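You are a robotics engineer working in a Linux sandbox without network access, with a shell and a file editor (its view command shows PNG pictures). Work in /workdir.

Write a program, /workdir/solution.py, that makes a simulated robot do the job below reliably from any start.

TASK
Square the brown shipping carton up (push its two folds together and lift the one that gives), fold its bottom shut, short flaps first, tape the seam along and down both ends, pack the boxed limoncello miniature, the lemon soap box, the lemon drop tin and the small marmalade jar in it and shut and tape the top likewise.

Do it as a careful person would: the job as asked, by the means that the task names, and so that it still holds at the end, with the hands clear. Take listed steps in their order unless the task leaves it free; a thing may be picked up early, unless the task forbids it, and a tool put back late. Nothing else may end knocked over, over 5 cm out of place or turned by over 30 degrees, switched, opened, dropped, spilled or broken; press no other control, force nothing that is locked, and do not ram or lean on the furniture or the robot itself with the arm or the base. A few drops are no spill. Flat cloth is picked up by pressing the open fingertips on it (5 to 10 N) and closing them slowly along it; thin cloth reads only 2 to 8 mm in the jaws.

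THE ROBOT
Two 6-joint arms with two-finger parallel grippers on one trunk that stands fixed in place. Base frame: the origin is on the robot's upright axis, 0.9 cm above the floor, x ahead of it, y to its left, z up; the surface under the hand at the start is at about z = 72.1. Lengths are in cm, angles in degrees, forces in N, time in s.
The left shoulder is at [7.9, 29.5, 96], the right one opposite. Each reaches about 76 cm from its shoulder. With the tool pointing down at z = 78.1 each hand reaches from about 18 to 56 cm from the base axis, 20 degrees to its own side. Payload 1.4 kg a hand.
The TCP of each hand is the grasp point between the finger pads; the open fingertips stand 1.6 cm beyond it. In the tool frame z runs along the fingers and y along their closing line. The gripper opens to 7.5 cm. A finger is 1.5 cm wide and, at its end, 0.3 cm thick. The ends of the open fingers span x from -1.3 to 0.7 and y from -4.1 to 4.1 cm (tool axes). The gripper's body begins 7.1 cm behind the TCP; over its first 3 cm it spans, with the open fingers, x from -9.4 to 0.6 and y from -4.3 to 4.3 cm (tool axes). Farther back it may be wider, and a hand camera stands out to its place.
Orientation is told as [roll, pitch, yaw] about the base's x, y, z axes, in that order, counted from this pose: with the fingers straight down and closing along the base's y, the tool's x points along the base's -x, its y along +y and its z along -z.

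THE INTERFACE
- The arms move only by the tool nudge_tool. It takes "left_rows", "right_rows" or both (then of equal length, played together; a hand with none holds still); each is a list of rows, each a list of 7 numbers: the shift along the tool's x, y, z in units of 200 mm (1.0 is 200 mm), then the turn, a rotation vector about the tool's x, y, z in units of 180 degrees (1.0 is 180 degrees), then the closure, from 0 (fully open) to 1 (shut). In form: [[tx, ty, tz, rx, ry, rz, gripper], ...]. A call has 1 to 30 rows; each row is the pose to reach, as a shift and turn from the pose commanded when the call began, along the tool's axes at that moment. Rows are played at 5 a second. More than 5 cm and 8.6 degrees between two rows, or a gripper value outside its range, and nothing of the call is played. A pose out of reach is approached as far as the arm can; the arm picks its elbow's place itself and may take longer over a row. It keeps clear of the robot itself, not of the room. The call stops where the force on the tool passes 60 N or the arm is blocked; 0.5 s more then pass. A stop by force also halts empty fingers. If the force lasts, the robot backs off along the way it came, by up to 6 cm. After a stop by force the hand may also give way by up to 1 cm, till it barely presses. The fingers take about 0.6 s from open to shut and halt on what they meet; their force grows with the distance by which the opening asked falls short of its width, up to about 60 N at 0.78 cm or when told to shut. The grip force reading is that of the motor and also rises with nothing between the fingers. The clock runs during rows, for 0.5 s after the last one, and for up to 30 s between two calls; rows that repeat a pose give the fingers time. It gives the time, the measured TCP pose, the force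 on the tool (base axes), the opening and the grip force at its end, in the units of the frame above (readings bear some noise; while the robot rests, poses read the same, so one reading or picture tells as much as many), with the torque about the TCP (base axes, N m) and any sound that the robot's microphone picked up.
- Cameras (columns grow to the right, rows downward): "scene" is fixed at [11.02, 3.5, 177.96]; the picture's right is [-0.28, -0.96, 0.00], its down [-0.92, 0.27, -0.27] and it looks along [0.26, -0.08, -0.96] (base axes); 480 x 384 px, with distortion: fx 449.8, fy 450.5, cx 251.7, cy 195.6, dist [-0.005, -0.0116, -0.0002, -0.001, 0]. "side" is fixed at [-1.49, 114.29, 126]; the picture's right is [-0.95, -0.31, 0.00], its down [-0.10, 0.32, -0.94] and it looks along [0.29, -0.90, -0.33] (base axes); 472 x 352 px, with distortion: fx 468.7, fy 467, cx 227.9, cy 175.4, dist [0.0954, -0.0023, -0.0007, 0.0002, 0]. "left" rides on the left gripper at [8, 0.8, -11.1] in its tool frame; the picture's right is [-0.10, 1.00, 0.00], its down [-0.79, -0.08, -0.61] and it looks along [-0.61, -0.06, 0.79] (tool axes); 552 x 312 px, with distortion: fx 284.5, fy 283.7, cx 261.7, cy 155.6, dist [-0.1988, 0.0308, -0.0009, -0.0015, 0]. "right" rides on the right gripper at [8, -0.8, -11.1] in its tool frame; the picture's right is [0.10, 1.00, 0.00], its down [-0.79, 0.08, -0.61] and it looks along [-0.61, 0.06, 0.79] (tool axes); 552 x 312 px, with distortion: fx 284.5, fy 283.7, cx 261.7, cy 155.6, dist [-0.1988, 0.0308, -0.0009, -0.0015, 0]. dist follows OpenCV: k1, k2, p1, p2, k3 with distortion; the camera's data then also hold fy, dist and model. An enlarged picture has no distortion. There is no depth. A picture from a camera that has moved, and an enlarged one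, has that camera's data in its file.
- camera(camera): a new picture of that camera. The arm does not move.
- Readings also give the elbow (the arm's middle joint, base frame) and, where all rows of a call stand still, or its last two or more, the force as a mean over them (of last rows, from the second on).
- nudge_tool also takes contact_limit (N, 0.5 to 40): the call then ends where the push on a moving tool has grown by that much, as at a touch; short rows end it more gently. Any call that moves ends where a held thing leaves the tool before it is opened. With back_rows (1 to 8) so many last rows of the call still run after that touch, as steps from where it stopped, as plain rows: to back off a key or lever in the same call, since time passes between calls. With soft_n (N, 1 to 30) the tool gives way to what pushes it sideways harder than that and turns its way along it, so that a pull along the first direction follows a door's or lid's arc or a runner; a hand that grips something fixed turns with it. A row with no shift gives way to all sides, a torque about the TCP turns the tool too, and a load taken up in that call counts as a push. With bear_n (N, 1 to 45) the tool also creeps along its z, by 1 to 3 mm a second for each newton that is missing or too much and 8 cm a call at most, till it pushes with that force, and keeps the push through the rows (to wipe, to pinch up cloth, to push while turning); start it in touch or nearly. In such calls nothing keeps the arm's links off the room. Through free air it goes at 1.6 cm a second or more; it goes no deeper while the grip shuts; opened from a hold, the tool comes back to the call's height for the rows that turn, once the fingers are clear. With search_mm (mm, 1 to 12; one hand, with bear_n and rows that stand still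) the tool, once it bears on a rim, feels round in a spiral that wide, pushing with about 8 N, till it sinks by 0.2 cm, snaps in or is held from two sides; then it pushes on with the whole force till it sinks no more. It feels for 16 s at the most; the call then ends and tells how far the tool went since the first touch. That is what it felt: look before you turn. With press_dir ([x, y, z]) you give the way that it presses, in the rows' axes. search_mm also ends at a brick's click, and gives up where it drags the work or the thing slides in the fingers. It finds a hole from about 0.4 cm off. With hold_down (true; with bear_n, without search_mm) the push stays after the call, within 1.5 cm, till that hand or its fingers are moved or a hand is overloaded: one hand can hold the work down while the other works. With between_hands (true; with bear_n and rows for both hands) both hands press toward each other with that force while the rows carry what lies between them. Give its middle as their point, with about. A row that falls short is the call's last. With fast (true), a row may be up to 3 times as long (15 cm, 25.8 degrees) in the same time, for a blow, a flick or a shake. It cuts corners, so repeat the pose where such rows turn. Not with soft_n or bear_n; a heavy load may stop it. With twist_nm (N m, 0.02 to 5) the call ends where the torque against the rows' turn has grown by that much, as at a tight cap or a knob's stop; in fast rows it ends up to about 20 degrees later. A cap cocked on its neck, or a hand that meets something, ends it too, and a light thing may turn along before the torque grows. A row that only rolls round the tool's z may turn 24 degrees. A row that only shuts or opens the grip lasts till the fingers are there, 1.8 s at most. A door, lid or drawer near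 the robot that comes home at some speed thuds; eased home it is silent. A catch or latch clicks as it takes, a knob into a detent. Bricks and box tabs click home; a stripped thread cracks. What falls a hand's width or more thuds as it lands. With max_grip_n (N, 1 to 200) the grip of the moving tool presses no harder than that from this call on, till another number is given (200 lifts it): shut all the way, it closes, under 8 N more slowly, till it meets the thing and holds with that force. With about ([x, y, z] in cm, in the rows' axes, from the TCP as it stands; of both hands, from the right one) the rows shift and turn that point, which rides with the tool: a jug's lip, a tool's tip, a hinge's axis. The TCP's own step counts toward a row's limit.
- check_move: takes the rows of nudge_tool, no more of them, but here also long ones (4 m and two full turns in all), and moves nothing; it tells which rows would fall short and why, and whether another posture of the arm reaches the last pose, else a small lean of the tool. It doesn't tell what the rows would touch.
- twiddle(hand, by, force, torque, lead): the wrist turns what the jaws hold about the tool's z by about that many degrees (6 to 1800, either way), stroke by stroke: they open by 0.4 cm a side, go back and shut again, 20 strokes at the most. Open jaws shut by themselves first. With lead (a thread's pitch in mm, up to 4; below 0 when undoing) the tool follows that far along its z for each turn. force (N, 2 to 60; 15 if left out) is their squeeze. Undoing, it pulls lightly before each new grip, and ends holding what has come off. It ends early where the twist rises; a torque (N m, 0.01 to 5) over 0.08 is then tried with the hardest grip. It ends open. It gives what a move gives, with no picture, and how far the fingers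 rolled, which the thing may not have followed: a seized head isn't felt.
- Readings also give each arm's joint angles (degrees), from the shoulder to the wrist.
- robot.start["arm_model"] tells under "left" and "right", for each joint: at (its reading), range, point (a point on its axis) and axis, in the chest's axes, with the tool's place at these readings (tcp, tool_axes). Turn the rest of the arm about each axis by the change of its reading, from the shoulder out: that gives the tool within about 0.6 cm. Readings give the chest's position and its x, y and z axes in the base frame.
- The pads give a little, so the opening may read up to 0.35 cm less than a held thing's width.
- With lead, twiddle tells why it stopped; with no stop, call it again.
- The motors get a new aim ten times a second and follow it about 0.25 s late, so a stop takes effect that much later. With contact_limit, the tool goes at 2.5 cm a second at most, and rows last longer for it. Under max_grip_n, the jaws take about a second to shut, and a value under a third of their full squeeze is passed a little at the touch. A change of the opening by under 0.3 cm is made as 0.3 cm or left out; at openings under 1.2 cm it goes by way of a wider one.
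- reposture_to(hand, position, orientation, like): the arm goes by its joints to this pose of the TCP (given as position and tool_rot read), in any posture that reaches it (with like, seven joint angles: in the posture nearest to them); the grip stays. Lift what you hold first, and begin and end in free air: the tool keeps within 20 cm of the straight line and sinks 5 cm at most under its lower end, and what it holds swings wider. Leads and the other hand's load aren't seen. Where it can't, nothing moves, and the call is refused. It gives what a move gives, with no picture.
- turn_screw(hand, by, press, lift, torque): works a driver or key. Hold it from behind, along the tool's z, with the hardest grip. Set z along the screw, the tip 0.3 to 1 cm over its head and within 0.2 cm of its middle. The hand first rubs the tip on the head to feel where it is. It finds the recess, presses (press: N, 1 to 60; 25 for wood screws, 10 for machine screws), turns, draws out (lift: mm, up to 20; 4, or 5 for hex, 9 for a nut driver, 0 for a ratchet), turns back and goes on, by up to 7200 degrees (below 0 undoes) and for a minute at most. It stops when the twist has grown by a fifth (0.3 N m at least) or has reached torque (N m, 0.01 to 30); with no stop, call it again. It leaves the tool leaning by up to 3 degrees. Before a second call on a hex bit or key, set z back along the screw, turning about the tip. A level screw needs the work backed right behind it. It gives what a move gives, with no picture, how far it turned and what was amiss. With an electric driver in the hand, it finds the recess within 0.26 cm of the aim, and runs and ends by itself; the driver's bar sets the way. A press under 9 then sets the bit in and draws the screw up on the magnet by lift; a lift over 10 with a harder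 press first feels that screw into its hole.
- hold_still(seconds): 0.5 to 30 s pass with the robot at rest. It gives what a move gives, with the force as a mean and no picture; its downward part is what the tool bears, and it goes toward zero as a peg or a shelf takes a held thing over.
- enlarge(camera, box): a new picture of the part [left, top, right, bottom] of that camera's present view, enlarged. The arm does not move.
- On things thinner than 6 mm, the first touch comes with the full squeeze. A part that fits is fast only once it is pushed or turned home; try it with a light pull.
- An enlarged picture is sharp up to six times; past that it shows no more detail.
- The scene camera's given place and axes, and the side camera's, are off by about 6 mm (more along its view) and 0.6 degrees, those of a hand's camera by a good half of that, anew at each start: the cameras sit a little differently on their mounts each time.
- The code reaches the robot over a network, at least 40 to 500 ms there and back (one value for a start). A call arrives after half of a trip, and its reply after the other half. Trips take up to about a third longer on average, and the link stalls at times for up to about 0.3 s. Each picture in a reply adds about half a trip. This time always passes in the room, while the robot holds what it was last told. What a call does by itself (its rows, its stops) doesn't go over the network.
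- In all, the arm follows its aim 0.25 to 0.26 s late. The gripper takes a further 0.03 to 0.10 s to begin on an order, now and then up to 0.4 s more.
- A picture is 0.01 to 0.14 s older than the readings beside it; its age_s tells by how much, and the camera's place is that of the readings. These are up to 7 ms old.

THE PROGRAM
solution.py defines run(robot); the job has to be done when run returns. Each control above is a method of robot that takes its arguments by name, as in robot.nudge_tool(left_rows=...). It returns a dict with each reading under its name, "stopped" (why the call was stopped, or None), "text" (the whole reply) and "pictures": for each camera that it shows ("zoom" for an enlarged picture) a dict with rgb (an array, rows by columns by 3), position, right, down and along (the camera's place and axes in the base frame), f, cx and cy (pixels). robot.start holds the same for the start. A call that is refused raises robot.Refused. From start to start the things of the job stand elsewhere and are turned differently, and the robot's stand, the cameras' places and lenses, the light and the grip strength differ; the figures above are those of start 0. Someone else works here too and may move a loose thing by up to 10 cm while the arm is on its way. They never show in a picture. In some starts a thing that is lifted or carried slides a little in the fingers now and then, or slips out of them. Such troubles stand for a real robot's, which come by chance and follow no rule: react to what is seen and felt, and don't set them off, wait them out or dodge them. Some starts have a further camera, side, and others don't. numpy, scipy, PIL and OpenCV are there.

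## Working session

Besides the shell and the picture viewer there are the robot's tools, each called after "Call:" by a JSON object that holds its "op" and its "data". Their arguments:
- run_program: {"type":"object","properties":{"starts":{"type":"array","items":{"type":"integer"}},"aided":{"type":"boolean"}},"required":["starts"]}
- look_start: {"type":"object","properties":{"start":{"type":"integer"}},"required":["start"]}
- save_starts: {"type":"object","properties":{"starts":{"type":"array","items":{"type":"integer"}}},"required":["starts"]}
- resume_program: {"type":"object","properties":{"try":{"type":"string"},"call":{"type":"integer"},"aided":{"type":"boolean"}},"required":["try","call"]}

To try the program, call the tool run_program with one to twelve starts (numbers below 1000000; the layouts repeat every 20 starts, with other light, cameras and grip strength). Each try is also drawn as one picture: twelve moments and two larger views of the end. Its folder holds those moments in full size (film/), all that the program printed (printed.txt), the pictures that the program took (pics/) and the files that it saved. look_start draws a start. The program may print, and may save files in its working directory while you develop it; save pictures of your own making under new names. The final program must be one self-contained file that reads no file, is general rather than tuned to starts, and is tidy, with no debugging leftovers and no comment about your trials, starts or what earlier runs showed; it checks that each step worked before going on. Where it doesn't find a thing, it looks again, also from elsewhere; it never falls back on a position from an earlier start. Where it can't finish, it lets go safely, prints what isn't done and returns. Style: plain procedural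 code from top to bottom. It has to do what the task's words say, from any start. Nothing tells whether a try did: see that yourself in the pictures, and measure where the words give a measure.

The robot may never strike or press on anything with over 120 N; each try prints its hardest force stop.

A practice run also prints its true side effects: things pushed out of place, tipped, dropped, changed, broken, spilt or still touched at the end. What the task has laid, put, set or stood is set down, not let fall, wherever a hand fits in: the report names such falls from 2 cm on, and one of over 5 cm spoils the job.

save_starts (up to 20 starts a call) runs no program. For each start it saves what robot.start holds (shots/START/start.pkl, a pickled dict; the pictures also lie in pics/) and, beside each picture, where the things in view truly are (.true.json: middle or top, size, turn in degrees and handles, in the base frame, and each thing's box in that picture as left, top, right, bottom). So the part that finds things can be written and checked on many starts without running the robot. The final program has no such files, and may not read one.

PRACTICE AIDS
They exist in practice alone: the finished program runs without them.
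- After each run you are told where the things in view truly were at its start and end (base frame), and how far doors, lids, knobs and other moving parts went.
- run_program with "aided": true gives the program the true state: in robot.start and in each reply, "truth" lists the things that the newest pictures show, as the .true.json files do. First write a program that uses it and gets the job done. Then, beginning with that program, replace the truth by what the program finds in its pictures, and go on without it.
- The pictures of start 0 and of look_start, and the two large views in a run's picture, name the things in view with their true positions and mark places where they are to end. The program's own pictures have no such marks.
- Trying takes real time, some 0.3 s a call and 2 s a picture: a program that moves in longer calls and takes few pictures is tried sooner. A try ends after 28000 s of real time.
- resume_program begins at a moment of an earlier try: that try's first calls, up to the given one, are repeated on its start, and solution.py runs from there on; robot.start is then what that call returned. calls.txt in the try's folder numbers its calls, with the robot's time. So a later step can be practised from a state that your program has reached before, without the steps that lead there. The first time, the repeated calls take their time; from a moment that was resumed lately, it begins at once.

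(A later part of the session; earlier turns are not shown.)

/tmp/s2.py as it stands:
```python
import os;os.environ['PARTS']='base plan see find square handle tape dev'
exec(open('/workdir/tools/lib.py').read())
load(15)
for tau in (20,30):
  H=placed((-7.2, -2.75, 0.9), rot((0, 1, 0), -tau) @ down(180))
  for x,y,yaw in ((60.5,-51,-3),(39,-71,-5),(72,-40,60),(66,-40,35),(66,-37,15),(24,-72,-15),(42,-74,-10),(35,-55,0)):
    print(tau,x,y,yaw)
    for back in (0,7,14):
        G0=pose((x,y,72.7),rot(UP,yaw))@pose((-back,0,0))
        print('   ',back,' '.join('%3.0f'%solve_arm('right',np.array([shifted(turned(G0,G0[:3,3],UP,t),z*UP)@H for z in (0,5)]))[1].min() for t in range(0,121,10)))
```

```bash
cd /workdir; cat src/plan.py src/square.py
```

```text
# ---------------------------------------------------------------- the carton's shape

LENGTH, WIDTH, HEIGHT, BOARD, FLAP = 22.0, 15.0, 10.1, 0.35, 7.55
WALLS = ('front', 'right', 'back', 'left')
ENDS = {'bottom': -1, 'top': 1}


def panels(K, angle=90.0, folds=None):
    """Boxes (pose, half sizes) of walls and flaps. K is the carton's middle: x along the long walls, y to its top."""
    half = WIDTH / 2 * vec(math.cos(math.radians(angle)), 0, math.sin(math.radians(angle)))
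    corners = [vec(x * LENGTH / 2, 0, 0) + s * half for x, s in ((-1, -1), (1, -1), (1, 1), (-1, 1))]
    boxes = {}
    for i, wall in enumerate(WALLS):
        a, b = corners[i], corners[(i + 1) % 4]
        span, height = np.linalg.norm(b - a) / 2, HEIGHT / 2 - BOARD * (i % 2)
        W = K @ pose((a + b) / 2, axes(np.cross(b - a, (0, 1, 0)), b - a)) @ pose((0, 0, -BOARD / 2))
        boxes[wall] = (W, vec(span, height, BOARD / 2))
        for end, s in ENDS.items():
            hinge = W @ pose((0, s * height, 0), rot((s, 0, 0), (folds or {}).get((wall, end), 0.0)))
            boxes[wall, end] = (hinge @ pose((0, s * FLAP / 2, 0)), vec(span - BOARD, FLAP / 2, BOARD / 2))
    return boxes


# ---------------------------------------------------------------- keeping clear

def other(hand):
    return HANDS[hand == 'left']


def ball_distances(a, b):
    return np.sqrt(np.abs((a ** 2).sum(-1)[..., None] + (b ** 2).sum(-1)[..., None, :] - 2 * a @ np.swapaxes(b, -1, -2).copy()))


def clearance(hand, T, opening=None, boxes=None, touching=False, partner=True, handled=()):
    """Room to the joints' ends and distance to all that is known, for a stack of tool poses; fingers may meet handled boxes."""
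    room, middles, radii = arm_balls(hand, T, S['gap'][hand] if opening is None else opening, S['held'][hand])
    if boxes is None:
        boxes = [box for thing in S['things'].values() for box in thing]
    middles = np.moveaxis(np.ascontiguousarray(np.moveaxis(middles, -1, 0), np.float32), 0, -1)
    free = middles[..., 2] - float(S['table'])
    for box in boxes:
        free = np.minimum(free, box_distance(middles, box))
    if touching:
        free[..., :PALM] = (free[..., :PALM] - radii[:PALM]) * np.repeat(8 / (1.8 - FINGER[:, 1]), 2) + radii[:PALM]
        free[..., :2] = 9
    for box in handled:
        free[..., PALM:] = np.minimum(free[..., PALM:], box_distance(middles[..., PALM:, :], box) + 1)
    free = np.minimum(free, box_distance(middles, PLATE) - 1.5)
    for side in (1, -1):
        foot = box_distance(middles[..., :-len(ARM_RADII), :], (pose((6, 30 * side, 92)), vec(6, 6, 8)))
        free[..., :-len(ARM_RADII)] = np.minimum(free[..., :-len(ARM_RADII)], foot - 1.5)
    if partner is not False:
        mate = other(hand)
        _, theirs, sizes = arm_balls(mate, measured(mate) if partner is True else partner, S['gap'][mate], S['held'][mate])
        free = np.minimum(free, (ball_distances(middles, np.float32(theirs)) - sizes).min(-1) - 3)
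    return room, (free - radii).min(-1)


def joint_line(hand, a, b, step=3.5, turn_step=8.0):
    """Tool poses along a straight line between two sets of joint angles."""
    T = tool_pose(hand, np.linspace(a, b, 13))
    shift = np.linalg.norm(np.diff(T[:, :3, 3], axis=0), axis=1).max()
    turn = np.linalg.norm(rotvec(T[1:, :3, :3] @ np.swapaxes(T[:-1, :3, :3], 1, 2)), axis=1).max()
    return tool_pose(hand, np.linspace(a, b, 2 + int(12 * max(shift / step, turn / turn_step)))[1:])


def route(hand, start, goal, margin=3.0):
    """Tool poses of a clear way between two poses, by up to two stations."""
    ends = np.array([start, goal])
    a, b = solve_arm(hand, ends)[0]
    end_room = clearance(hand, ends)[1] - 0.3

    def clear(p, q):
        T = joint_line(hand, p, q, 2.0, 5.0)
        away = np.linalg.norm(T[:, None, :3, 3] - ends[:, :3, 3], axis=-1)
        return (clearance(hand, T)[1] >= np.minimum(margin, (end_room + 0.2 * away).min(1))).all()

    def length(*way):
        return sum(np.linalg.norm((p - q) * vec(1, 1, 0.7, 0.4, 0.4, 0.25), axis=-1) for p, q in zip(way, way[1:]))

    way = [a, b]
    if not clear(a, b):
        dice = np.random.default_rng(0)
        stations = a + (b - a) * dice.random((900, 1)) + dice.normal(size=(900, 6)) * dice.uniform(4, 35, (900, 1))
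        stations = np.clip(stations, JOINT_RANGE[:, 0] + vec(5, 5, 30, 5, 8, 5), JOINT_RANGE[:, 1] - 8)
        T = tool_pose(hand, stations)
        stations = stations[(clearance(hand, T)[1] > margin) & (np.abs(solve_arm(hand, T)[0] - stations).max(1) < 1)]
        firsts, lasts = [], []
        for q in stations[np.argsort(length(a, stations, b))]:
            first, last = clear(a, q), clear(q, b)
            ways = [[a, q, b]] if first and last else [[a, q, p, b] for p in lasts[:5] if first] + [[a, p, q, b] for p in firsts[:5] if last]
            way = next((w for w in ways if len(w) == 3 or clear(w[1], w[2])), None)
            if way:
                break
            firsts, lasts = firsts + [q] * int(first), lasts + [q] * int(last)
        else:
            raise Failed('no clear way for the %s hand' % hand)
    return [T for p, q in zip(way, way[1:]) for T in joint_line(hand, p, q)]


def travel(hand, goal, opening=None):
    """Takes a hand through free air to a pose."""
    if solve_arm(hand, goal)[1] < 1:
        raise Failed('the %s hand cannot reach %s %s' % (hand, np.round(goal[:3, 3]), np.round(solve_arm(hand, goal)[0])))
    before = S['gap'][hand]
    S['gap'][hand] = max(before, opening or 0)
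    play({hand: route(hand, S['aim'][hand], goal) + [goal]}, {hand: before if opening is None else opening})


def slanted(azimuths, leans, rolls):
    """All hand rotations with the fingers leaning so far from straight down toward these headings, and so rolled."""
    grid = np.stack(np.meshgrid(azimuths, -np.asarray(leans, float), rolls, indexing='ij'), -1).reshape(-1, 3)
    return Rotation.from_euler('ZYZ', grid, degrees=True).as_matrix() @ FINGERS_DOWN


def placed(points, R, spot=TIP):
    """Tool poses that put a spot of the hand at these points; for a stack of rotations, one row of poses for each."""
    R = R[:, None] if R.ndim == 3 else R
    return pose(np.asarray(points, float) - R @ np.asarray(spot, float), R)


def merits(hand, paths, bonus=0.0, enough=2.5, **settings):
    """How well each of these paths (paths x poses x 4 x 4) keeps clear of things and of the joints' ends."""
    room = solve_arm(hand, paths)[1].min(1)
    able = room > 3
    free = np.full(len(paths), -99.0)
    if able.any():
        free[able] = clearance(hand, paths[able], **settings)[1].min(1)
    least = np.minimum(free, room / 6)
    return np.minimum(least, enough) + 3 * np.minimum(least - 0.5, 0) + 0.05 * np.minimum(free, 6) + 0.01 * np.minimum(room, 30) + bonus


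def choose(hand, paths, bonus=0.0, enough=2.5, **settings):
    """Which of these paths is the best, and its merit."""
    merit = merits(hand, paths, bonus, enough, **settings)
    k = np.argmax(merit)
    dbg_choice(hand, paths[k], settings)  #dev
    return k, merit[k]


def hands_apart(lefts, rights, opening):
    """The least distance between the two arms, for each of the left paths with each of the right; the fingers may come nearer."""
    (_, ours, radii), (_, theirs, _) = arm_balls('left', lefts, opening), arm_balls('right', rights, opening)
    radii, theirs = np.float32(radii - 0.8 * (np.arange(len(radii)) < PALM)), np.float32(theirs)
    return np.array([(ball_distances(balls, theirs) - (radii + radii[:, None])).reshape(len(rights), -1).min(1) for balls in np.float32(ours)])


def choose_pair(paths, bonus, enough=1.5, **settings):
    """The best two paths to be played together, one of each hand's."""
    best = {}
    for hand in HANDS:
        merit = merits(hand, paths[hand], bonus[hand], enough, partner=False, **settings)
        order = np.argsort(-merit)[:max(1, np.sum(merit > merit.max() - 4))]
        order = order[np.unique(np.geomspace(1, len(order), 70).astype(int) - 1)]
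        best[hand] = paths[hand][order], merit[order]
    free = hands_apart(best['left'][0], best['right'][0], settings['opening'])
    total = best['left'][1][:, None] + best['right'][1] + np.minimum(free, 5) + 3 * np.minimum(free - 3.5, 0)
    pair = {hand: best[hand][0][k] for hand, k in zip(HANDS, np.unravel_index(total.argmax(), total.shape))}
    for h in HANDS: dbg_choice(h, pair[h], dict(settings, partner=False))  #dev
    if S.get('verbose', 0) > 1: print('   apart %.1f' % hands_apart(pair['left'][None], pair['right'][None], settings['opening']).min())  #dev
    return pair
# ---------------------------------------------------------------- squaring the carton

FLAT_OUTLINE = outline((-LENGTH / 2, -HEIGHT / 2 - FLAP), (LENGTH / 2 + WIDTH, HEIGHT / 2 + FLAP))


def bench_frame():
    """The pose, on the bench, of the middle of the wall that the carton lies on."""
    C = S['carton'] @ pose((-WIDTH / 2 * math.cos(math.radians(S['angle'])), 0, 0))
    return pose(on_bench(C[:3, 3]), C[:3, :3])


def opened(C, angle):
    return C @ pose(fold_place(angle, WIDTH / 2) - (LENGTH / 2, 0, -BOARD)), angle, {}


def fold_place(angle, reach=WIDTH):
    """A point of the wall that rises as the carton opens."""
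    return vec(LENGTH / 2 + reach * math.cos(math.radians(angle)), 0, reach * math.sin(math.radians(angle)))


def pushers(way):
    """Hand rotations in which the slanting, padded edge of the fingers faces this way along x, and overhangs a little."""
    R = slanted(range(0, 360, 15), range(8, 50, 8), range(0, 360, 15))
    padded, smooth = [np.degrees(np.arctan2(way * R[:, 0] @ edge, R[:, 2] @ edge)) for edge in (vec(-0.74, 0, -0.67), -UP)]
    return R[(np.abs(padded - 12) < 5) & (smooth < padded - 18)]


def squaring_hands(C):
    """How well the hands can square the carton here, and their rotations: to stop the left fold, push the right one, pin a flap."""
    jobs = (('left', [(-11.8, -1, 0)], pushers(1), []), ('right', [(28, -2, 0.3), fold_place(60), fold_place(135, 13)], pushers(-1), []),
            ('left', [(2, -15, 3), (2, -11.3, 0.4)], slanted(range(10, 91, 10), (45, 50, 55, 60), range(-90, 91, 15)),
             list(panels(*opened(C, 22)).values())))
    merit, turns = [], []
    for hand, points, R, boxes in jobs:
        k, best = choose(hand, C @ placed(points, R), -R[:, 2, 2] if boxes else np.abs(R[:, 1, 1]), 1.5, opening=0.1,
                         boxes=boxes_but('carton') + boxes, touching=True, partner=False)
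        merit.append(best)
        turns.append(R[k])
    return merit, turns


def squaring_place(now):
    """The best place to square the carton at, and how much better it is than the present one."""
    places = np.vstack([now, grid_of(np.arange(38, 56, 2), np.arange(-34, 1, 2), np.arange(-134, -79, 6))])
    needed = np.vstack([FLAT_OUTLINE, (-13, -1, 0.5), (29, -2, 0.5), *[(-16, y, 5) for y in range(-12, 13, 4)]])
    room = room_for(bench_pose(places), needed, 5 + 0.9 * np.maximum(needed[:, 0] - LENGTH / 2, 0), 'carton')
    merit = np.minimum(room, 2.5) + 2 * np.minimum(room - 1, 0) - np.linalg.norm((places - (46, -15, -118)) / (4, 12, 12), axis=1)
    merit[0] -= 9 * (abs(now[2] + 107) > 32)
    tried = [(merit[k] + np.minimum(squaring_hands(bench_pose(places[k]))[0], 2.3).sum(), k) for k in [0, *np.argsort(-merit)[:60]]]
    if S.get('verbose'): print('   squaring place', fm(places[max(tried)[1]], 0), '%.1f room %.1f; now' % (max(tried)[0], room[max(tried)[1]]), fm(now, 0), '%.1f' % tried[0][0])  #dev
    return places[max(tried)[1]], max(tried)[0] - tried[0][0]


def slide_carton(now, goal):
    """A fingertip of each hand presses on the flat carton, and they slide it to the goal, or to a station on a clear way there."""
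    detours = np.random.default_rng(0).normal(size=(600, 3)) * np.linspace(0, 1, 600)[:, None]
    stations = (now + goal) / 2 + detours * (6, 6, 12)
    ways = np.concatenate([np.linspace(now, stations, 8)[1:], np.linspace(stations, goal, 8)[1:-1]])
    room = room_for(bench_pose(ways), FLAT_OUTLINE, 14, 'carton')
    k = np.argmax(np.minimum(room, 1).sum(0) - 2 * np.linalg.norm(detours, axis=1) ** 0.5)
    way = bench_pose(np.linspace(now, goal if k == 0 and abs(goal[2] - now[2]) < 60 else stations[k], 7))
    spots, turns, paths, bonus = grid_of((-8, -2, 4, 10, 15), (-9, -3, 3, 9), 0.8), gripping(slanted(range(0, 360, 20), (10, 20, 30, 40, 50), range(0, 360, 20)), -UP), {}, {}
    for hand in HANDS:
        aside = SIDE[hand] * (spots - (3, 0, 0)) @ way[3, 1, :3]
        paths[hand] = np.concatenate([placed([at(C, p) for C in way], turns) for p in spots[aside > 3]])
        bonus[hand] = np.repeat(aside[aside > 3] / 8, len(turns)) - paths[hand][:, 0, 2, 2]
    paths = choose_pair(paths, bonus, 3, opening=0.1, touching=True, boxes=boxes_but('carton'))
    paths = {hand: path for hand, path in paths.items() if merits(hand, path[None], opening=0.1, touching=True, boxes=boxes_but('carton')) > 1}
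    for hand in paths:
        travel(hand, eased(hand, shifted(paths[hand][0], 4 * UP)), 0.1)
    move(speed=4, wait=2, **{hand: [path[0], pressing(hand, path[0], (-8 * UP, TIP))] for hand, path in paths.items()})
    move(speed=5, wait=3, **{hand: [pressing(hand, B, (3.5 * unit(B[:3, 3] - A[:3, 3]) - 8 * UP, TIP)) for A, B in zip(path, path[1:])]
                             for hand, path in paths.items()})
    move(speed=8, **{hand: [measured(hand), eased(hand, shifted(measured(hand), 5 * UP))] for hand in paths})
    note_carton(*opened(way[-1], FLAT_ANGLE))
    see_flat_carton(on_bench(S['carton'][:3, 3]), 22)


def place_flat_carton(tolerance):
    """Slides the flat carton till it lies about as well for squaring as it can."""
    for _ in range(6):
        C = bench_frame()
        now = vec(*C[:2, 3], wrap(heading(C[:3, 0]) + 110) - 110)
        goal, gain = squaring_place(now)
        if gain < tolerance:
            break
        slide_carton(now, goal)


def push_folds():
    """The left hand stands against the left fold, while the right one pushes the other fold toward it and lifts it as it gives."""
    C = bench_frame()
    (stop, push, _), along = squaring_hands(C)[1], C[:3, 0]
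    stop = C @ placed((-12.1, -1, 0), stop)
    travel('left', eased('left', shifted(stop, 4 * UP - along)), 0.1)
    move(speed=5, left=[shifted(stop, UP - along), stop, pressing('left', stop, (-5 * UP, TIP))])
    travel('right', C @ placed((28, -1, 4), push), 0.1)
    move(speed=3, right=list(C @ placed([(28, -1, -0.1), (24, -1, -0.1)], push)))
    for angle, newtons in ((2, 24), (12, 24), (22, 21), (35, 16), (50, 12), (65, 10), (80, 8)):
        move(speed=4, wait=2, left=pressing('left', stop, (0.9 * newtons * along - 10 * UP, TIP)),
             right=pressing('right', C @ placed(fold_place(angle) - (1, 1, 0.6), push), (-newtons * along, TIP)))
        if S.get('verbose', 0) > 1: dbg('', 'left', TIP, C, ' '); dbg('', 'right', TIP, C, ' '); true_carton(str(angle))  #dev
    shot()  #dev
    move(speed=6, right=list(C @ placed([fold_place(45, 16), fold_place(20, 18)], push)))
    move(speed=8, left=[stop, eased('left', shifted(stop, 7 * UP - 2 * along))])
    note_carton(*opened(C, 25))
    park(*HANDS)
    see_carton(spread=2.5, angle_spread=15)


def overbend():
    """With the lower flap pinned, pushes the walls past square, farther each time, till they spring back no farther than square."""
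    C = bench_frame()
    _, push, pin = squaring_hands(C)[1]
    entry = list(C @ placed([(2, -16, 4), (2, -14, 1.5), (2, -11, 1.5), (2, -11, 0.3)], pin))
    travel('left', entry[0], 0.1)
    move(speed=4, left=entry[1:] + [pressing('left', entry[-1], (-17 * UP, TIP))])
    farthest = 125 if S['angle'] < 75 else 137
    for _ in range(4):
        angles = np.linspace(S['angle'] - 15, farthest, 9)
        way = list(C @ placed([fold_place(max(a, 4), np.interp(a, (30, 100), (15, 13))) - (0, 3, 0) for a in angles], push))
        travel('right', shifted(way[0], 3 * C[:3, 0]), 0.1)
        move(speed=7, wait=3, right=way)
        shot(); true_carton('pushed')  #dev
        move(speed=8, right=list(C @ placed([fold_place(a, r) - (0, 3, 0) for a, r in ((115, 13), (90, 13), (65, 14), (45, 20))], push)))
        note_carton(*opened(C, min(farthest - 54, 88)))
        park('right')
        see_carton(spread=2, angle_spread=12)
        if S['angle'] > 87 or S['angle'] < 50:
            break
        C, farthest = bench_frame(), min(farthest + 93 - S['angle'], 156)
    move(speed=6, left=entry[::-1])
    park('left')
    see_carton(angle_spread=5)
```

```bash
cd /workdir; cat src/handle.py src/close.py
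```

```text
# ---------------------------------------------------------------- turning the carton and folding its flaps

SHORT, LONG = ('left', 'right'), ('front', 'back')
HOLD, FLAP_GAP = 28, 3.5


def resting(K, angle=90.0, folds=None):
    """The pose, raised or lowered till the carton stands on the bench."""
    lowest = min(at(T, CUBE * half)[:, 2].min() for T, half in panels(K, angle, S['folds'] if folds is None else folds).values())
    return shifted(K, (S['table'] - lowest) * UP)


def fit_carton(K, views, spread, angle_spread, flaps, flap_spread):
    """How well the carton fits the views when it stands near this pose, and its state (pose, angle, folds) then."""
    def state(v):
        folds = {**S['folds'], **dict(zip(flaps, v[4:]))}
        return resting(shifted(turned(K, K[:3, 3], UP, v[2]), (*v[:2], 0)), v[3], folds), v[3], folds

    found, share, _ = fit_edges(lambda v: (list(panels(*state(v)).values()), [view['pose'] for view in views]),
                                [0, 0, 0, S['angle']] + [S['folds'].get(flap, 0) for flap in flaps],
                                [spread, spread, 4 * spread, angle_spread] + [flap_spread] * len(flaps), views, (45, 20, 8, 3, 2))
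    return share, state(found)


def see_carton(poses=None, spread=1.5, angle_spread=2.0, flaps=(), flap_spread=15.0):
    """Finds the carton again, first where it should be and then farther off, with its squareness and these flaps' angles."""
    poses, dice, best = poses or [S['carton']], np.random.default_rng(0), (0, None)
    views = [look('scene', poses[0][:3, 3], 26)]
    for wide in np.linspace(0, 1, 25) ** 0.5:
        for K in poses:
            K = shifted(turned(K, K[:3, 3], UP, 35 * wide * dice.normal()), 7 * wide * dice.normal(size=3))
            best = max(best, fit_carton(K, views, spread + 2 * wide, angle_spread + 8 * wide, flaps, flap_spread), key=lambda fit: fit[0])
        if best[0] > 0.6:
            break
    if best[0] < 0.4:
        raise Failed('the carton is not to be seen')
    note_carton(*best[1])
    if S.get('verbose'):
        print('   seen', fm(S['carton'][:3, 3]), 'az %.0f' % heading(S['carton'][:3, 0]), fm([S['angle']] + [S['folds'][f] for f in flaps]), 'share %.2f wide %.1f' % (best[0], wide))
    return S['carton']


def surroundings(states, handled=()):
    """Settings for the clearance of a path along which the carton goes through these states (pose, angle, folds)."""
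    shapes = [panels(*state) for state in states]
    moving = {name: (np.array([shape[name][0] for shape in shapes]), half) for name, (_, half) in shapes[0].items()}
    still = [box for name, thing in S['things'].items() if name != 'carton' for box in thing]
    return {'boxes': still + [box for name, box in moving.items() if name not in handled], 'handled': [moving[name] for name in handled]}


def flap_grips(flap):
    """Tool poses, in the carton's frame, that take a flap by its faces, and the way out from it."""
    F, half = panels(np.eye(4), S['angle'], S['folds'])[flap]
    out = vec(0, ENDS[flap[1]], 0)
    return [(F @ placed(out * (FLAP / 2 - 2.8) + (along * (half[0] - 2.5), 0, 0), rot(UP, slant) @ axes(-out, (side, 0, 0))), F[:3, :3] @ out,
             -abs(along) - abs(slant) / 60) for along in np.linspace(-1, 1, 7) for slant in range(-60, 61, 10) for side in (1, -1)]


def plan_carry(K, goal, grips, opening):
    """The best way to take the carton from one pose to another: merit, hand, its path, and the first and last step with shut jaws."""
    tipping = K[2, :3] @ goal[2, :3] < 0.9
    way = [shifted(resting(between(K, goal, k / 9), S['angle']), tipping * (3 < k < 9) * UP) for k in range(10)]
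    scene = surroundings([(T, S['angle'], S['folds']) for T in [K] + way + [goal]])
    way, (G, out, liking) = np.array(way), (np.array(part) for part in zip(*grips))
    loose = [(a, b) for a in range(4 if abs(K[2, 1]) < 0.5 else 1) for b in (8, 9)] if tipping else [(0, 9)]
    paths = []
    for first, last in loose:
        exact = way @ G[:, None]
        R = exact[:, np.clip(np.arange(10), first, last), :3, :3]
        held = pose(exact[..., :3, 3] - exact[..., :3, 2] + R[..., 2], R)[:, [0, *range(10), 9]]
        held[:, 0, :3, 3] += 5 * out @ K[:3, :3].T
        held[:, -1, :3, 3] += 4.5 * out @ goal[:3, :3].T
        paths.append(held)
    paths, bonus = np.concatenate(paths), np.concatenate([liking - 0.2 * first - 0.4 * (9 - last) for first, last in loose])
    picks = {hand: choose(hand, paths, bonus, 2, opening=opening, partner=False, **scene) for hand in HANDS}
    hand = max(HANDS, key=lambda h: picks[h][1])
    k, merit = picks[hand]
    return merit, hand, list(paths[k]), *loose[k // len(G)]


def carry_carton(goals, flaps):
    """A hand takes the carton by one of these flaps and sets it down in one of these poses; tells whether it stands so."""
    K, opening = S['carton'], 6.5
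    grips = [g for flap in flaps for g in flap_grips(flap)]
    plans = [(*plan_carry(K, resting(goal, S['angle']), grips, opening), resting(goal, S['angle'])) for goal in goals]
    merit, hand, path, first, last, goal = max(plans, key=lambda plan: plan[0])
    print('   carry', hand, '%.1f' % merit, first, last)  #dev
    park(other(hand))
    travel(hand, path[0], opening)
    move(speed=6, **{hand: path[1:first + 2]})
    grip(wait=5, **{hand: 0})
    for T in path[first + 2:last + 2]:
        move(speed=10, turn_speed=25, **{hand: T})
    grip(**{hand: opening})
    move(speed=8, **{hand: path[-2:]})
    note_carton(goal, S['angle'])
    park(hand)
    see_carton(poses=[goal, resting(pose(goal[:3, 3], K[:3, :3]))], angle_spread=4)
    return S['carton'][2, :3] @ goal[2, :3] > 0.9


def gripping(turns, push):
    """Those of the hand rotations in which the pads, and not the smooth edge of the fingers, meet what is pushed this way."""
    return turns[np.abs(turns[:, :, 0] @ push + 0.17) < 0.25]


def lay_carton(goal):
    """Fingertips clasp the end walls off their middle and lift; the carton swings with the left hand and is lowered on to its side."""
    K, goal = S['carton'], resting(goal)
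    upper, axis = np.sign(goal[2, 2]), K[:3, 0]
    edge, grasp = vec(0, HEIGHT / 2 + FLAP, -upper * WIDTH / 2), vec(0, -1, upper * 4.8)
    stages = np.array([(0, 0, 0, 3), (0, 0, 0, 0), (0.2, 0.2, 0.8, 0), (0.5, 0.8, 1.5, 0), (0.7, 1, 2, 0), (0.85, 1, 1, 0), (1, 1, -0.3, 0), (1, 1, 0, 3)])
    way = [placed((1 - slide) * at(K, edge) + slide * at(goal, edge) + rise * UP, between(K, goal, turn)[:3, :3], edge) for turn, slide, rise, _ in stages]
    turns = slanted(range(0, 360, 10), range(20, 90, 7), range(0, 360, 12))
    rolls = np.array([rot(UP, np.sign(rotvec(goal[:3, :3] @ K[:3, :3].T) @ axis) * 110 * turn) for turn in stages[:, 0]])
    turns = {'left': turns[turns[:, :, 2] @ axis > 0.91][:, None] @ rolls, 'right': gripping(turns, -axis)[:, None]}
    points = {hand: np.array([at(T, grasp - (SIDE[hand] * (LENGTH / 2 + off), 0, 0)) for T, off in zip(way, stages[:, 3])]) for hand in HANDS}
    paths = choose_pair({hand: pose(points[hand] - turns[hand] @ TIP, turns[hand]) for hand in HANDS},
                        {hand: 4 * SIDE[hand] * turns[hand][:, 0, :, 2] @ axis for hand in HANDS},
                        opening=0.1, touching=True, **surroundings([(T, S['angle'], S['folds']) for T in way]))
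    for hand in HANDS:
        travel(hand, paths[hand][0], 0.1)
    clasp = {hand: [pressing(hand, T, (7 * SIDE[hand] * axis, TIP)) for T in paths[hand]] for hand in HANDS}
    move(speed=4, wait=2, **{hand: [paths[hand][1], clasp[hand][1]] for hand in HANDS})
    for k in range(2, 7):
        move(speed=5, turn_speed=20, **{hand: clasp[hand][k] for hand in HANDS})
    move(speed=5, **{hand: list(paths[hand][-2:]) for hand in HANDS})
    note_carton(goal, S['angle'])
    park(*HANDS)
    see_carton(poses=[goal, resting(pose(goal[:3, 3], K[:3, :3]))])
    return S['carton'][2, :3] @ goal[2, :3] > 0.9


def flap_point(flap, angle, along, radius, side=1.0):
    """A point just off the outer face (with side -1, the inner one) of a flap that stands at this angle."""
    return at(panels(S['carton'], S['angle'], {flap: angle})[flap][0], (along, ENDS[flap[1]] * (radius - FLAP / 2), -0.48 * side))


def best_hand(paths, bonus=0.0, enough=2.0, hands=HANDS, **settings):
    """The hand that can best follow one of these paths, and that path's number; the other hand is parked."""
    picks = {hand: choose(hand, np.array(paths), bonus, enough, partner=False, **settings) for hand in hands}
    hand = max(hands, key=lambda h: picks[h][1])
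    park(other(hand))
    return hand, picks[hand][0]


def with_flap(flap, angle):
    return S['carton'], S['angle'], {**S['folds'], flap: angle}


def bend_paths(flap, angle):
    """The ways for a hand to take a flap and bend it, how they are liked, and the carton's states along them."""
    now, rest = S['folds'].get(flap, 0.0), resting_angle(angle)
    states = [with_flap(flap, a) for a in (now, *np.linspace(now, angle, 5), rest, rest)]
    turns = [panels(*state)[flap][0] @ inv(panels(*states[0])[flap][0]) @ S['carton'] for state in states]
    grips = flap_grips(flap)
    paths = [[T @ shifted(G, 4.5 * out * (k in (0, 7))) for k, T in enumerate(turns)] for G, out, _ in grips]
    return np.array(paths), np.array([liking / 3 for _, _, liking in grips]), states


def bend_along(hand, path):
    travel(hand, path[0], FLAP_GAP)
    move(speed=6, **{hand: path[1]})
    grip(wait=5, **{hand: 0})
    move(speed=6, turn_speed=25, wait=2, **{hand: list(path[2:6])})
    shot(None, 16); true_carton('bent')  #dev
    move(speed=6, turn_speed=25, **{hand: path[6]})
    grip(**{hand: FLAP_GAP})
    move(speed=8, **{hand: path[7]})


def bend(flap, angle):
    """A hand takes a flap by its faces and turns it about its crease."""
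    paths, bonus, states = bend_paths(flap, angle)
    hand, k = best_hand(paths, bonus, opening=FLAP_GAP, **surroundings(states))
    bend_along(hand, paths[k])
    note_carton(*states[-1])
    park(hand)


def bend_over(flap, angle, short):
    """The left hand pushes a short flap level and holds it there, while the right hand bends a long flap over it."""
    now, places = S['folds'][short], (-2, 0, 2)
    note_carton(*with_flap(short, 95))
    paths, bonus, states = bend_paths(flap, angle)
    turns = slanted(range(0, 360, 15), (16, 24, 32, 40, 48), range(0, 360, 20))
    pins = np.concatenate([placed([flap_point(short, 95, along, 4.8)] * len(states), turns) for along in places])
    pair = choose_pair({'left': pins, 'right': paths}, {'left': -2 * pins[:, 0, 2, 2], 'right': bonus}, opening=FLAP_GAP, touching=True,
                       **surroundings(states, [short]))
    along = at(inv(panels(S['carton'], S['angle'])[short][0]) @ pair['left'][0], TIP)[0]
    way = placed([flap_point(short, a, along, 4.8) for a in np.linspace(now - 20, 100, 8)], pair['left'][0, :3, :3])
    note_carton(*with_flap(short, now))
    travel('left', way[0], 0.1)
    follow(left=way[1:])
    note_carton(*states[0])
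    bend_along('right', pair['right'])
    note_carton(*states[-1])
    park('right')
    move(speed=5, left=[way[-3], way[-3] @ pose((0, 0, -8))])
    note_carton(*with_flap(short, 84))
    park('left')


def resting_angle(angle):
    """How far a flap stays bent after it has been bent so far."""
    return 0.6 * angle - 5 * np.sign(angle)


def fold_pair(walls, end, angle):
    """The closed fingers of both hands push two opposite flaps in or out together, so that the carton stays where it is."""
    order = sorted(walls, key=lambda wall: -panels(S['carton'])[wall][0][1, 3])
    flaps, sense = {hand: (wall, end) for hand, wall in zip(HANDS, order)}, np.sign(angle)
    now = {flap: S['folds'].get(flap, 0.0) for flap in flaps.values()}

    def points(hand, first, last, count):
        return [flap_point(flaps[hand], a, 0, np.interp(a, (-10, 10, 60, 95), (4.8, 5.8, 5.8, 4.8)), sense) for a in np.linspace(first, last, count)]

    states = [(S['carton'], S['angle'], {**S['folds'], **{flap: a + t * (angle - a) for flap, a in now.items()}}) for t in (0, *np.linspace(0, 1, 6))]
    turns = slanted(range(0, 360, 15), (8, 16, 24, 32, 40, 48, 56, 64), range(0, 360, 20))
    paths = {hand: placed(points(hand, now[flap] - 22 * sense, 0, 1) + points(hand, now[flap], angle, 6), turns) for hand, flap in flaps.items()}
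    paths = choose_pair(paths, dict.fromkeys(HANDS, -2 * turns[:, 2, 2]), opening=0.1, touching=True, **surroundings(states, now))
    for hand in HANDS:
        travel(hand, paths[hand][0], 0.1)
    count = 5 + int(max(abs(angle - a) for a in now.values()) / 9)
    follow(**{hand: placed(points(hand, now[flap] - 10 * sense, angle, count), paths[hand][0, :3, :3]) for hand, flap in flaps.items()})
    shot(seam_point(end, 0, 3), 16); true_carton('folded')  #dev
    move(speed=8, **{hand: list(placed(points(hand, angle, resting_angle(angle) - 20 * sense, 8), paths[hand][0, :3, :3])) for hand in HANDS})
    note_carton(S['carton'], S['angle'], {**S['folds'], **dict.fromkeys(now, resting_angle(angle))})
    park(*HANDS)


def crease(flap, angle):
    """The open jaws go down over a bent flap and its wall and press the two together."""
    now, radius = S['folds'][flap], 4.6
    angles = [now - 25, now, 100, 125]
    inward = panels(S['carton'], S['angle'])[flap[0]][0][:3, 2]
    paths, spots, bonus = [], [], []
    for side in (1, -1):
        for along in (-4.5, -3, -1.5, 0, 1.5, 3, 4.5):
            for tilt in range(-30, 31, 5):
                for lean in (-8, 0, 8):
                    R = axes(-UP, np.cross(UP, side * inward)) @ rot((1, 0, 0), lean) @ rot((0, 1, 0), tilt)
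                    spots.append((side, along))
                    paths.append(placed([flap_point(flap, a, along, radius) for a in angles], R, TIP + (0, side * 3.9, 0)))
                    bonus.append(-abs(tilt) / 30 - abs(lean) / 10)
    hand, k = best_hand(paths, np.array(bonus), opening=FULL_GAP, touching=True, **surroundings([with_flap(flap, max(a, now)) for a in angles], [flap]))
    path, (side, along) = list(paths[k]), spots[k]
    travel(hand, path[0], FULL_GAP)
    move(speed=4, **{hand: [pressing(hand, T, (-5 * (a > now) * UP, TIP)) for T, a in zip(path[1:], angles[1:])]})
    opening = radius * math.sin(math.radians(angle)) + BOARD
    T = placed(flap_point(flap, angle, along, radius, 0.4), path[0][:3, :3], TIP + (0, side * opening / 2, 0))
    move(speed=3, gaps={hand: opening}, wait=4, **{hand: pressing(hand, T, (-4 * UP, TIP))})
    print('   pinched %.2f of %.2f' % (gap(hand), opening), fl(), end='; ')  #dev
    move(speed=3, gaps={hand: FULL_GAP}, **{hand: path[-1]})
    move(speed=8, **{hand: shifted(path[-1], 10 * UP)})
    print('free', fl())  #dev
    note_carton(*with_flap(flap, resting_angle(angle)))


def seam_point(end, along, rise=0.0):
    return at(S['carton'], (along, ENDS[end] * (HEIGHT / 2 + BOARD / 2 + rise), 0))


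def hold_shut(end, along):
    """The open fingers of the left hand, one on either side of the seam, press both long flaps down."""
    K, flaps = S['carton'], [(wall, end) for wall in LONG]
    turns = np.array([rot(K[:3, 2], lean) @ axes(-UP, side * K[:3, 0]) for side in (1, -1) for lean in range(-50, 51, 5)])
    paths = placed([seam_point(end, along, 9), seam_point(end, along)], turns)
    shut = (K, S['angle'], {**S['folds'], **{flap: 90 for flap in flaps}})
    above, T = paths[choose('left', paths, bonus=3 * turns[:, 2, 2], opening=FULL_GAP, touching=True, **surroundings([(K, S['angle'], S['folds']), shut], flaps))[0]]
    travel('left', above, FULL_GAP)
    move(speed=4, wait=2, left=[shifted(T, 5 * UP), pressing('left', shifted(T, 2 * UP), (-7 * UP, TIP)), pressing('left', T, (-HOLD * UP, TIP))])
    note_carton(*shut)
    return T
# ---------------------------------------------------------------- shutting an end

def standing(end, place, yaw):
    """The carton's pose with this end up."""
    return pose((*place[:2], 0), rot(UP, yaw) @ rot((1, 0, 0), 90 * ENDS[end]))


def close_end(end):
    short, long = [(wall, end) for wall in SHORT], [(wall, end) for wall in LONG]
    for flap in short:
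        bend(flap, 60)
    park(*HANDS)
    see_carton(flaps=short)
    fold_pair(SHORT, end, 118)
    see_carton(flaps=short)
    for flap in short:
        crease(flap, 155)
    park(*HANDS)
    see_carton(flaps=short)
    checkpoint('short')  #dev
    for flap in long:
        bend(flap, 48)
    park(*HANDS)
    see_carton(flaps=long)
    fold_pair(LONG, end, 88)
    see_carton(flaps=long)
```

```bash
cd /workdir; cat src/dev.py exp/e10.py exp/s2.py; cat runs/070_start9/printed.txt | tail -40
```

```text
# ---------------------------------------------------------------- development aids
import pickle, time, os
np.set_printoptions(precision=2, suppress=True, linewidth=200)
TRUTH = {}


class Spy:
    def __init__(self, robot):
        self.r = robot; self.start = robot.start; self.Refused = robot.Refused; self.n = 0; self.log = []
        self.keep(robot.start)
    def keep(self, reply):
        for t in reply.get('truth') or []:
            TRUTH[t['name'].replace('brown shipping ', '')] = dict(t, call=self.n)
    def __getattr__(self, name):
        def call(**k):
            self.n += 1
            reply = getattr(self.r, name)(**k)
            self.keep(reply)
            if 'left_position' in reply and 'aim' in S:
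                self.log.append((self.n, {k: v for k, v in reply.items() if k not in ('pictures', 'text')}, dict(S['aim'])))
                if len(self.log) % 5 == 0 or 'out of reach' in reply['text']: pickle.dump(self.log, open('log.pkl', 'wb'))
            if name in ('nudge_tool', 'hold_still', 'reposture_to'):
                extra = [l for l in reply['text'].split('\n') if not l.startswith(('clock', 'left_', 'right_', 'chest', 'left joints', 'right joints', 'heard: rip'))]
                if extra: print('   [%d]' % self.n, ' | '.join(extra))
            return reply
        return call


def show(tag, *hands):
    for h in hands or HANDS:
        M, A = measured(h), S['aim'][h]
        print('[%d] %s %s' % (S['robot'].n, tag, h[0]), fm(M[:3, 3]), 'err', fm(M[:3, 3] - A[:3, 3]), 'rot', fm(rotvec(M[:3, :3] @ A[:3, :3].T), 0), 'F', fm(force(h), 0), 'gap', gap(h))


def raw_project(c, P):
    d = np.asarray(P, float) - c['position']
    z = d @ c['along']
    return vec(c['cx'] + c['f'] * (d @ c['right']) / z, c['cy'] + c['f'] * (d @ c['down']) / z), z


def peek(cam, centre, radius):
    c = S['cams'][cam]
    (u, v), z = raw_project(c, centre)
    h, w = c['shape']
    a = min(c['f'] * radius / z, w / 2); b = a * h / w
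    u = np.clip(u, a, w - a); v = np.clip(v, b, h - b)
    return S['robot'].enlarge(camera=cam, box=[int(u - a), int(v - b), int(u + a), int(v + b)])['pictures']['zoom']


def tstate(tag='', gun=False):
    n = S['robot'].n
    out = []
    for k, t in TRUTH.items():
        if t['call'] != n: continue
        if k == 'carton' or (gun and k == 'blue tape gun'): out.append('%s %s yaw %g tilt %s' % (k, fm(t['centre']), t.get('yaw'), t.get('tilt')))
        elif 'now' in t and abs(t['now']) > 1.0 and k not in ('carton back wall',): out.append('%s=%g' % (''.join(w[0] if i else w[:2] for i, w in enumerate(k.split()[1:3])), t['now']))
    print('[%d] %s truth:' % (n, tag), '; '.join(out))


def checkpoint(name):
    note(S['robot'].hold_still(seconds=0.5))
    pickle.dump(({k: v for k, v in S.items() if k not in ('robot', 'whole')}, TRUTH, S['robot'].n), open('ck_%s.pkl' % name, 'wb'))
    print('CHECKPOINT', name, 'call', S['robot'].n, 'clock', S['reading']['clock'])


def dev_begin(robot, state=None):
    spy = Spy(robot)
    if state and robot.start['clock'] > 0:
        import base64, zlib
        s, t, n = pickle.loads(zlib.decompress(base64.b64decode(state)))
        S.clear(); S.update(s); TRUTH.update(t); spy.n = n; S['robot'] = spy
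        note(robot.start)
    else:
        begin(spy)
        S['cams'] = {k: dict({a: b for a, b in p.items() if a != 'rgb'}, shape=p['rgb'].shape[:2]) for k, p in robot.start['pictures'].items()}
    return spy


def carton0():
    t = TRUTH['carton']
    return pose([t['centre'][0], t['centre'][1], t['foot_top_z'][0]], rot(UP, t['yaw']))


def tip(p, R, off=(0, 0, 1.6)):
    return pose(np.asarray(p, float) - R @ np.asarray(off, float), R)


def chk(hand, Ts):
    r = [solve_arm(hand, T) for T in (Ts if isinstance(Ts, list) else [Ts])]
    k = int(np.argmin([a[1] for a in r]))
    if r[k][1] < 3: print('!! reach', hand, k, r[k][0], round(r[k][1], 1))
    return Ts


def fm(v, n=1):
    return '(' + ' '.join('%.*f' % (n, a) for a in np.ravel(v)) + ')'


def lean(d, t):
    return unit(d) * math.sin(math.radians(t)) - UP * math.cos(math.radians(t))





def gun0():
    t = TRUTH['blue tape gun']
    return pose([t['centre'][0], t['centre'][1], t['foot_top_z'][0]], rot(UP, t['yaw'])) @ pose((3.8, 0.93, 0))


def true_carton(tag=None):
    """(K, angle, folds) from the newest truth."""
    if not TRUTH: return
    n = max(t['call'] for k, t in TRUTH.items() if k.startswith('carton ') and 'now' in t)
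    seen = {k: t for k, t in TRUTH.items() if t['call'] == n and k.startswith('carton') and 'centre' in t and 'leaflet' not in k}
    folds = {tuple(k.split()[1:3]): t['now'] for k, t in TRUTH.items() if k.endswith('flap')}
    key = lambda k: 'front' if k == 'carton' else k.split()[1] if k.endswith('wall') else tuple(k.split()[1:3])
    def res(x):
        P = panels(pose(x[:3], from_rotvec(x[3:6])), x[6], folds); r = []
        for k, t in seen.items():
            r += list(P[key(k)][0][:3, 3] - t['centre'])
            if k.endswith('flap'): r += list(8 * (P[key(k)][0][:3, 0] * ENDS[key(k)[1]] - t['axis']))
            if k.endswith('wall'): r += [x[6] - (180 - t['now'] if 'back' in k else t['now'])]
        return np.array(r)
    c = np.mean([t['centre'] for t in seen.values()], 0); best = None
    for R in Rotation.create_group('O'):
        s = optimize.least_squares(res, np.r_[c, np.degrees(R.as_rotvec()), 60], max_nfev=40)
        if best is None or s.cost < best.cost: best = s
        if best.cost < 0.3: break
    x = best.x; K = pose(x[:3], from_rotvec(x[3:6]))
    if 'carton' not in S: S['things']['carton'] = list(panels(K, x[6], folds).values())
    if tag is not None:
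        print('[%d] %s carton' % (S['robot'].n, tag), fm(x[:3]), 'e az %.0f z %.2f' % (heading(K[:3, 0]), K[2, 0]), 'fz %.2f nz %.2f' % (K[2, 1], K[2, 2]), 'ang %.1f' % x[6], 'cost %.2f' % best.cost if best.cost > .3 else '',
              ' '.join('%s%s=%.0f' % (key(k)[0][0], key(k)[1][0], t['now']) for k, t in seen.items() if k.endswith('flap') and abs(t['now']) > 1))
    return K, x[6], folds


def shot(centre=None, radius=24, cam='side'):
    if centre is None: centre = np.mean([b[0][:3, 3] for b in S['things']['carton']], 0)
    if TRUTH: peek(cam if cam in S['cams'] else 'scene', centre, radius)


def true_things():
    S['table'] = TRUTH['carton']['foot_top_z'][0] if 'carton' in TRUTH else TRUTH['carton left wall']['centre'][2] - 0.8
    for k, t in TRUTH.items():
        if 'size' in t and 'centre' in t and k != 'carton': S['things'][k] = [(pose(t['centre'], rot(UP, t['yaw'])), np.array(t['size']) / 2)]
    S['verbose'] = True


def dbg(tag, hand, spot=TIP, C=np.eye(4), end='\n'):
    print(tag, hand[0], fm(at(inv(C) @ measured(hand), spot), 2 if tag else 1) + fm(force(hand), 0), end=end)


def dbg_choice(hand, path, settings):
    if S.get('verbose', 0) > 2:
        room, free = clearance(hand, path, **settings)
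        print('   choose', hand[0], 'free %.1f@%d room %.0f' % (free.min(), free.argmin(), room.min()), 'z', fm(path[-1, :3, 2], 2), 'q', fm(solve_arm(hand, path[-1])[0], 0))


def fl():
    return ' '.join('%s%s=%.0f' % (k.split()[1][0], k.split()[2][0], t['now']) for k, t in sorted(TRUTH.items()) if k.endswith('flap') and abs(t['now']) > 2 and t['call'] >= S['robot'].n - 1)


def inspect(hand, target, normal, far=(18, 30)):
    q = np.random.default_rng(0).uniform((-60, -30, 25, -80, 10, -110), (85, 90, 160, 80, 170, 110), (400000, 6))
    T = tool_pose(hand, q)
    sight = target - T[:, :3, 3] - T[:, :3, :3] @ vec(8, 0, -11.1)
    d = np.linalg.norm(sight, axis=1)
    good = ((T[:, :3, :3] @ unit((-0.42, 0, 0.9)) * sight).sum(1) > 0.985 * d) & (d > far[0]) & (d < far[1])
    T, m = T[good], -(sight @ normal / d)[good]
    m[clearance(hand, T)[1] < 3.5] = -9
    travel(hand, T[np.argmax(m)], 7.5); look(hand)


def limit(hand, T, opening, boxes):
    _, m, r = arm_balls(hand, T, opening)
    d = {k: box_distance(m, b) - r for k, b in boxes.items()}
    return ' '.join('%s:%d=%.1f' % (k if isinstance(k, str) else k[0] + k[1][0].upper(), d[k].argmin() - PALM, d[k].min()) for k in sorted(d, key=lambda k: d[k].min())[:3])


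TRUE_NAME = {'limoncello': 'boxed limoncello miniature', 'soap box': 'lemon soap box', 'tin': 'lemon drop tin', 'jar': 'small marmalade jar'}


def true_good(name, say=False):
    t = TRUTH[TRUE_NAME[name]]
    G = pose(vec(*t['centre'][:2], t['foot_top_z'][0]) + S.get('bias', 0), rot(UP, t['yaw']))
    if say: print('   true', name, fm(G[:3, 3]), 'in carton', fm(at(inv(S['carton']), G[:3, 3])), 'tilt', t['tilt'], 'age', S['robot'].n - t['call'])
    return G
#use base plan see find square dev
def run(robot):
    robot=dev_begin(robot,STATE); S['whole']=look(); note_carton(S['carton'],2); C=see_lying(2,0.1)
    e=C[:3,0]
    turns = slanted(heading(C[:3, 0]) + np.arange(0, 31, 10), (30,35), range(-30, 31, 15))
    face = turns[:, :, 1] @ C[:3, :3]
    P = placed(at(C, [(-11.8, -1, 5), (-11.8, -1, 0)]), turns)
    stop = P[choose('left', P, enough=1, opening=6, touching=True, bonus=-10 * np.abs(face[:, 2]) - 5 * np.abs(face[:, 0]))[0]]
    travel('left', stop[0], 6)
    move(left=[stop[1], pressing('left', stop[1], (-5 * UP, TIP))], speed=5)
    turns = slanted(heading(-C[:3, 0]) + np.arange(-30, 1, 10), (35, 40,45,50,55,60), range(-30, 31, 15))
    face = turns[:, :, 1] @ C[:3, :3]
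    P = placed(at(C, [(27.5, 0, 5), (27.5, 0, 0),fold_place(90)]), turns)
    R = turns[choose('right', P, enough=1, opening=6, touching=True, bonus=-10 * np.abs(face[:, 2]) - 5 * np.abs(face[:, 0])+turns[:,2,2])[0]]
    travel('right',placed(at(C,(27.5,-1,3)),R),6)
    move(right=[placed(at(C,p),R) for p in ((27.5,-1,0.1),(24,-1,0.1))],speed=3)
    for a,F in ((2,23),(12,23),(22,20),(35,15),(50,11),(65,9),(80,7)):
        move(left=pressing('left',stop[1],(-10*UP+0.9*F*e,TIP)),right=pressing('right',placed(at(C,fold_place(a)-(1,1,0.5)),R),(-F*e,TIP)),speed=4,wait=2)
    shot()
    move(right=[placed(at(C,p),R) for p in (fold_place(45,16),fold_place(20,17))],speed=6); true_carton('free')
    move(left=[stop[1],shifted(stop[0],-2*e+5*UP)])
    C=see_lying(28,10)
    S['R']=R; checkpoint('open')
    turns=slanted(heading(C[:3,1])-np.arange(0,51,10),(40,45,50,55,60),range(-90,91,15))
    RL=turns[choose('left',placed(at(C,[(2,-15,3),(2,-11.3,0.4)]),turns),enough=1.5,opening=0.1,touching=True)[0]]
    travel('left',placed(at(C,(2,-15,3)),RL),0.1)
    move(left=[placed(at(C,p),RL) for p in ((2,-14,1.5),(2,-11.3,1.5))],speed=4)
    move(left=pressing('left',placed(at(C,(2,-11.3,0.3)),RL),(-12*UP,TIP)),speed=4); true_carton('pinned')
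    move(right=[placed(at(C,p),R) for p in ((28,-2,1),(24,-2,1))],speed=6); shot()
    def to(*angles,r=13):
        move(right=[placed(at(C,fold_place(a,r)-(0,2,0)),R) for a in angles],speed=8,wait=2)
    to(20,40,60,80,95); dbg('', 'right', TIP, C, end=' '); true_carton('95'); to(70,50,30); true_carton('free')
    to(50,70,95); note(robot.hold_still(seconds=20)); true_carton('95 held'); to(70,50,30); true_carton('free'); note(robot.hold_still(seconds=20)); true_carton('later')
    checkpoint('pinned'); to(50,70,95)
    for a in (120,140,150):
        to(*range(a-45,a+1,15)); dbg('', 'right', TIP, C, end=' '); true_carton(str(a)); shot(); to(*range(a-15,a-76,-15)); true_carton('free')
    checkpoint('over')
#use base plan see spot find survey square handle tape close pack dev
def run(robot):
    robot=dev_begin(robot); S['verbose']=2
    park(*HANDS); S['whole']=look()
    see_flat_carton(on_bench((40,-20)),40,1); survey(); checkpoint('survey')
    place_flat_carton(4); true_carton('slid')
    calibrate(); survey(); place_flat_carton(1); true_carton('placed'); checkpoint('placed')
    push_folds(); true_carton('pushed'); checkpoint('open')
    overbend(); true_carton('square'); checkpoint('square')
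   seek gun scene 0.79 (37.8 -47.1 71.4) 19 0.0
   seek soap box scene 0.73 (31.5 20.5 72.2) -107 0.0
   seek limoncello scene 0.66 (39.9 17.5 72.2) -107 0.0
   seek soap box scene 0.77 (31.5 20.5 72.2) -107 0.0
   seek jar scene 0.82 (48.5 9.2 72.2) -113 0.0
   seek tin scene 0.82 (51.9 18.5 72.2) -113 0.0
   squaring place (44 -12 -110) 7.3 room 2.0; now (43 -13 -101) 4.9
   apart 6.2
   seek flat carton scene 0.77 (42.1 -19.4 71.4) -107 0.0
   squaring place (44 -12 -110) 7.3 room 2.0; now (44 -12 -107) 7.2
[94] placed carton (42.1 -20.2 72.7) e az -108 z -0.00 fz -0.00 nz 1.00 ang 2.0  
CHECKPOINT placed call 95 clock 245.6
 l (-11.3 -1.4 0.1)(3 19 11)  r (25.6 -0.6 0.4)(-8 -22 4) [100] 2 carton (42.4 -19.6 72.7) e az -107 z 0.00 fz -0.00 nz 1.00 ang 2.0  
 l (-11.4 -1.4 0.1)(4 20 11)  r (25.4 -0.2 2.6)(-8 -23 -0) [101] 12 carton (42.6 -19.6 73.8) e az -106 z 0.06 fz -0.00 nz 1.00 ang 2.0  
 l (-11.7 -1.4 0.1)(5 18 10)  r (24.7 1.4 5.8)(-4 -21 1) [102] 22 carton (43.5 -19.3 75.5) e az -104 z 0.15 fz 0.00 nz 0.99 ang 2.1  
 l (-12.1 -1.5 0.1)(6 14 10)  r (23.7 2.4 9.4)(-4 -18 4) [103] 35 carton (44.1 -18.9 77.3) e az -102 z 0.25 fz -0.00 nz 0.97 ang 2.1  
 l (-12.5 -1.5 0.0)(2 12 12)  r (22.1 3.7 13.0)(-3 -17 5) [104] 50 carton (45.0 -18.1 79.1) e az -100 z 0.35 fz -0.00 nz 0.94 ang 2.1  
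 l (-12.9 -1.5 -0.0)(4 11 13)  r (19.4 5.8 16.9)(-4 -17 7) [105] 65 carton (46.5 -17.0 81.2) e az -95 z 0.46 fz -0.00 nz 0.89 ang 2.1  
 l (-13.5 -1.7 -0.0)(3 10 11)  r (15.5 8.3 20.7)(-2 -17 10) [106] 80 carton (48.3 -15.2 83.2) e az -89 z 0.57 fz -0.00 nz 0.82 ang 2.1  
   seen (42.4 -19.7 72.2) az -105 (3.1) share 1.00 wide 0.0
[112] pushed carton (42.5 -20.5 72.7) e az -105 z -0.00 fz 0.00 nz 1.00 ang 2.0  
CHECKPOINT open call 113 clock 294.0
   unreachable ('(27.6 -9.5 76.7)', '(65 36 132 -38 90 -45)', '43')
Traceback (most recent call last):
  File "solution.py", line 1864, in run
    overbend(); true_carton('square'); checkpoint('square')
    ~~~~~~~~^^
  File "solution.py", line 1142, in overbend
    travel('left', entry[0], 0.1)
    ~~~~~~^^^^^^^^^^^^^^^^^^^^^^^
  File "solution.py", line 452, in travel
    play({hand: route(hand, S['aim'][hand], goal) + [goal]}, {hand: before if opening is None else opening})
    ~~~~^^^^^^^^^^^^^^^^^^^^^^^^^^^^^^^^^^^^^^^^^^^^^^^^^^^^^^^^^^^^^^^^^^^^^^^^^^^^^^^^^^^^^^^^^^^^^^^^^^^^
  File "solution.py", line 276, in play
    raise Failed('the %s hand cannot reach where it should go' % hand)
<run_path>.Failed: the left hand cannot reach where it should go
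```

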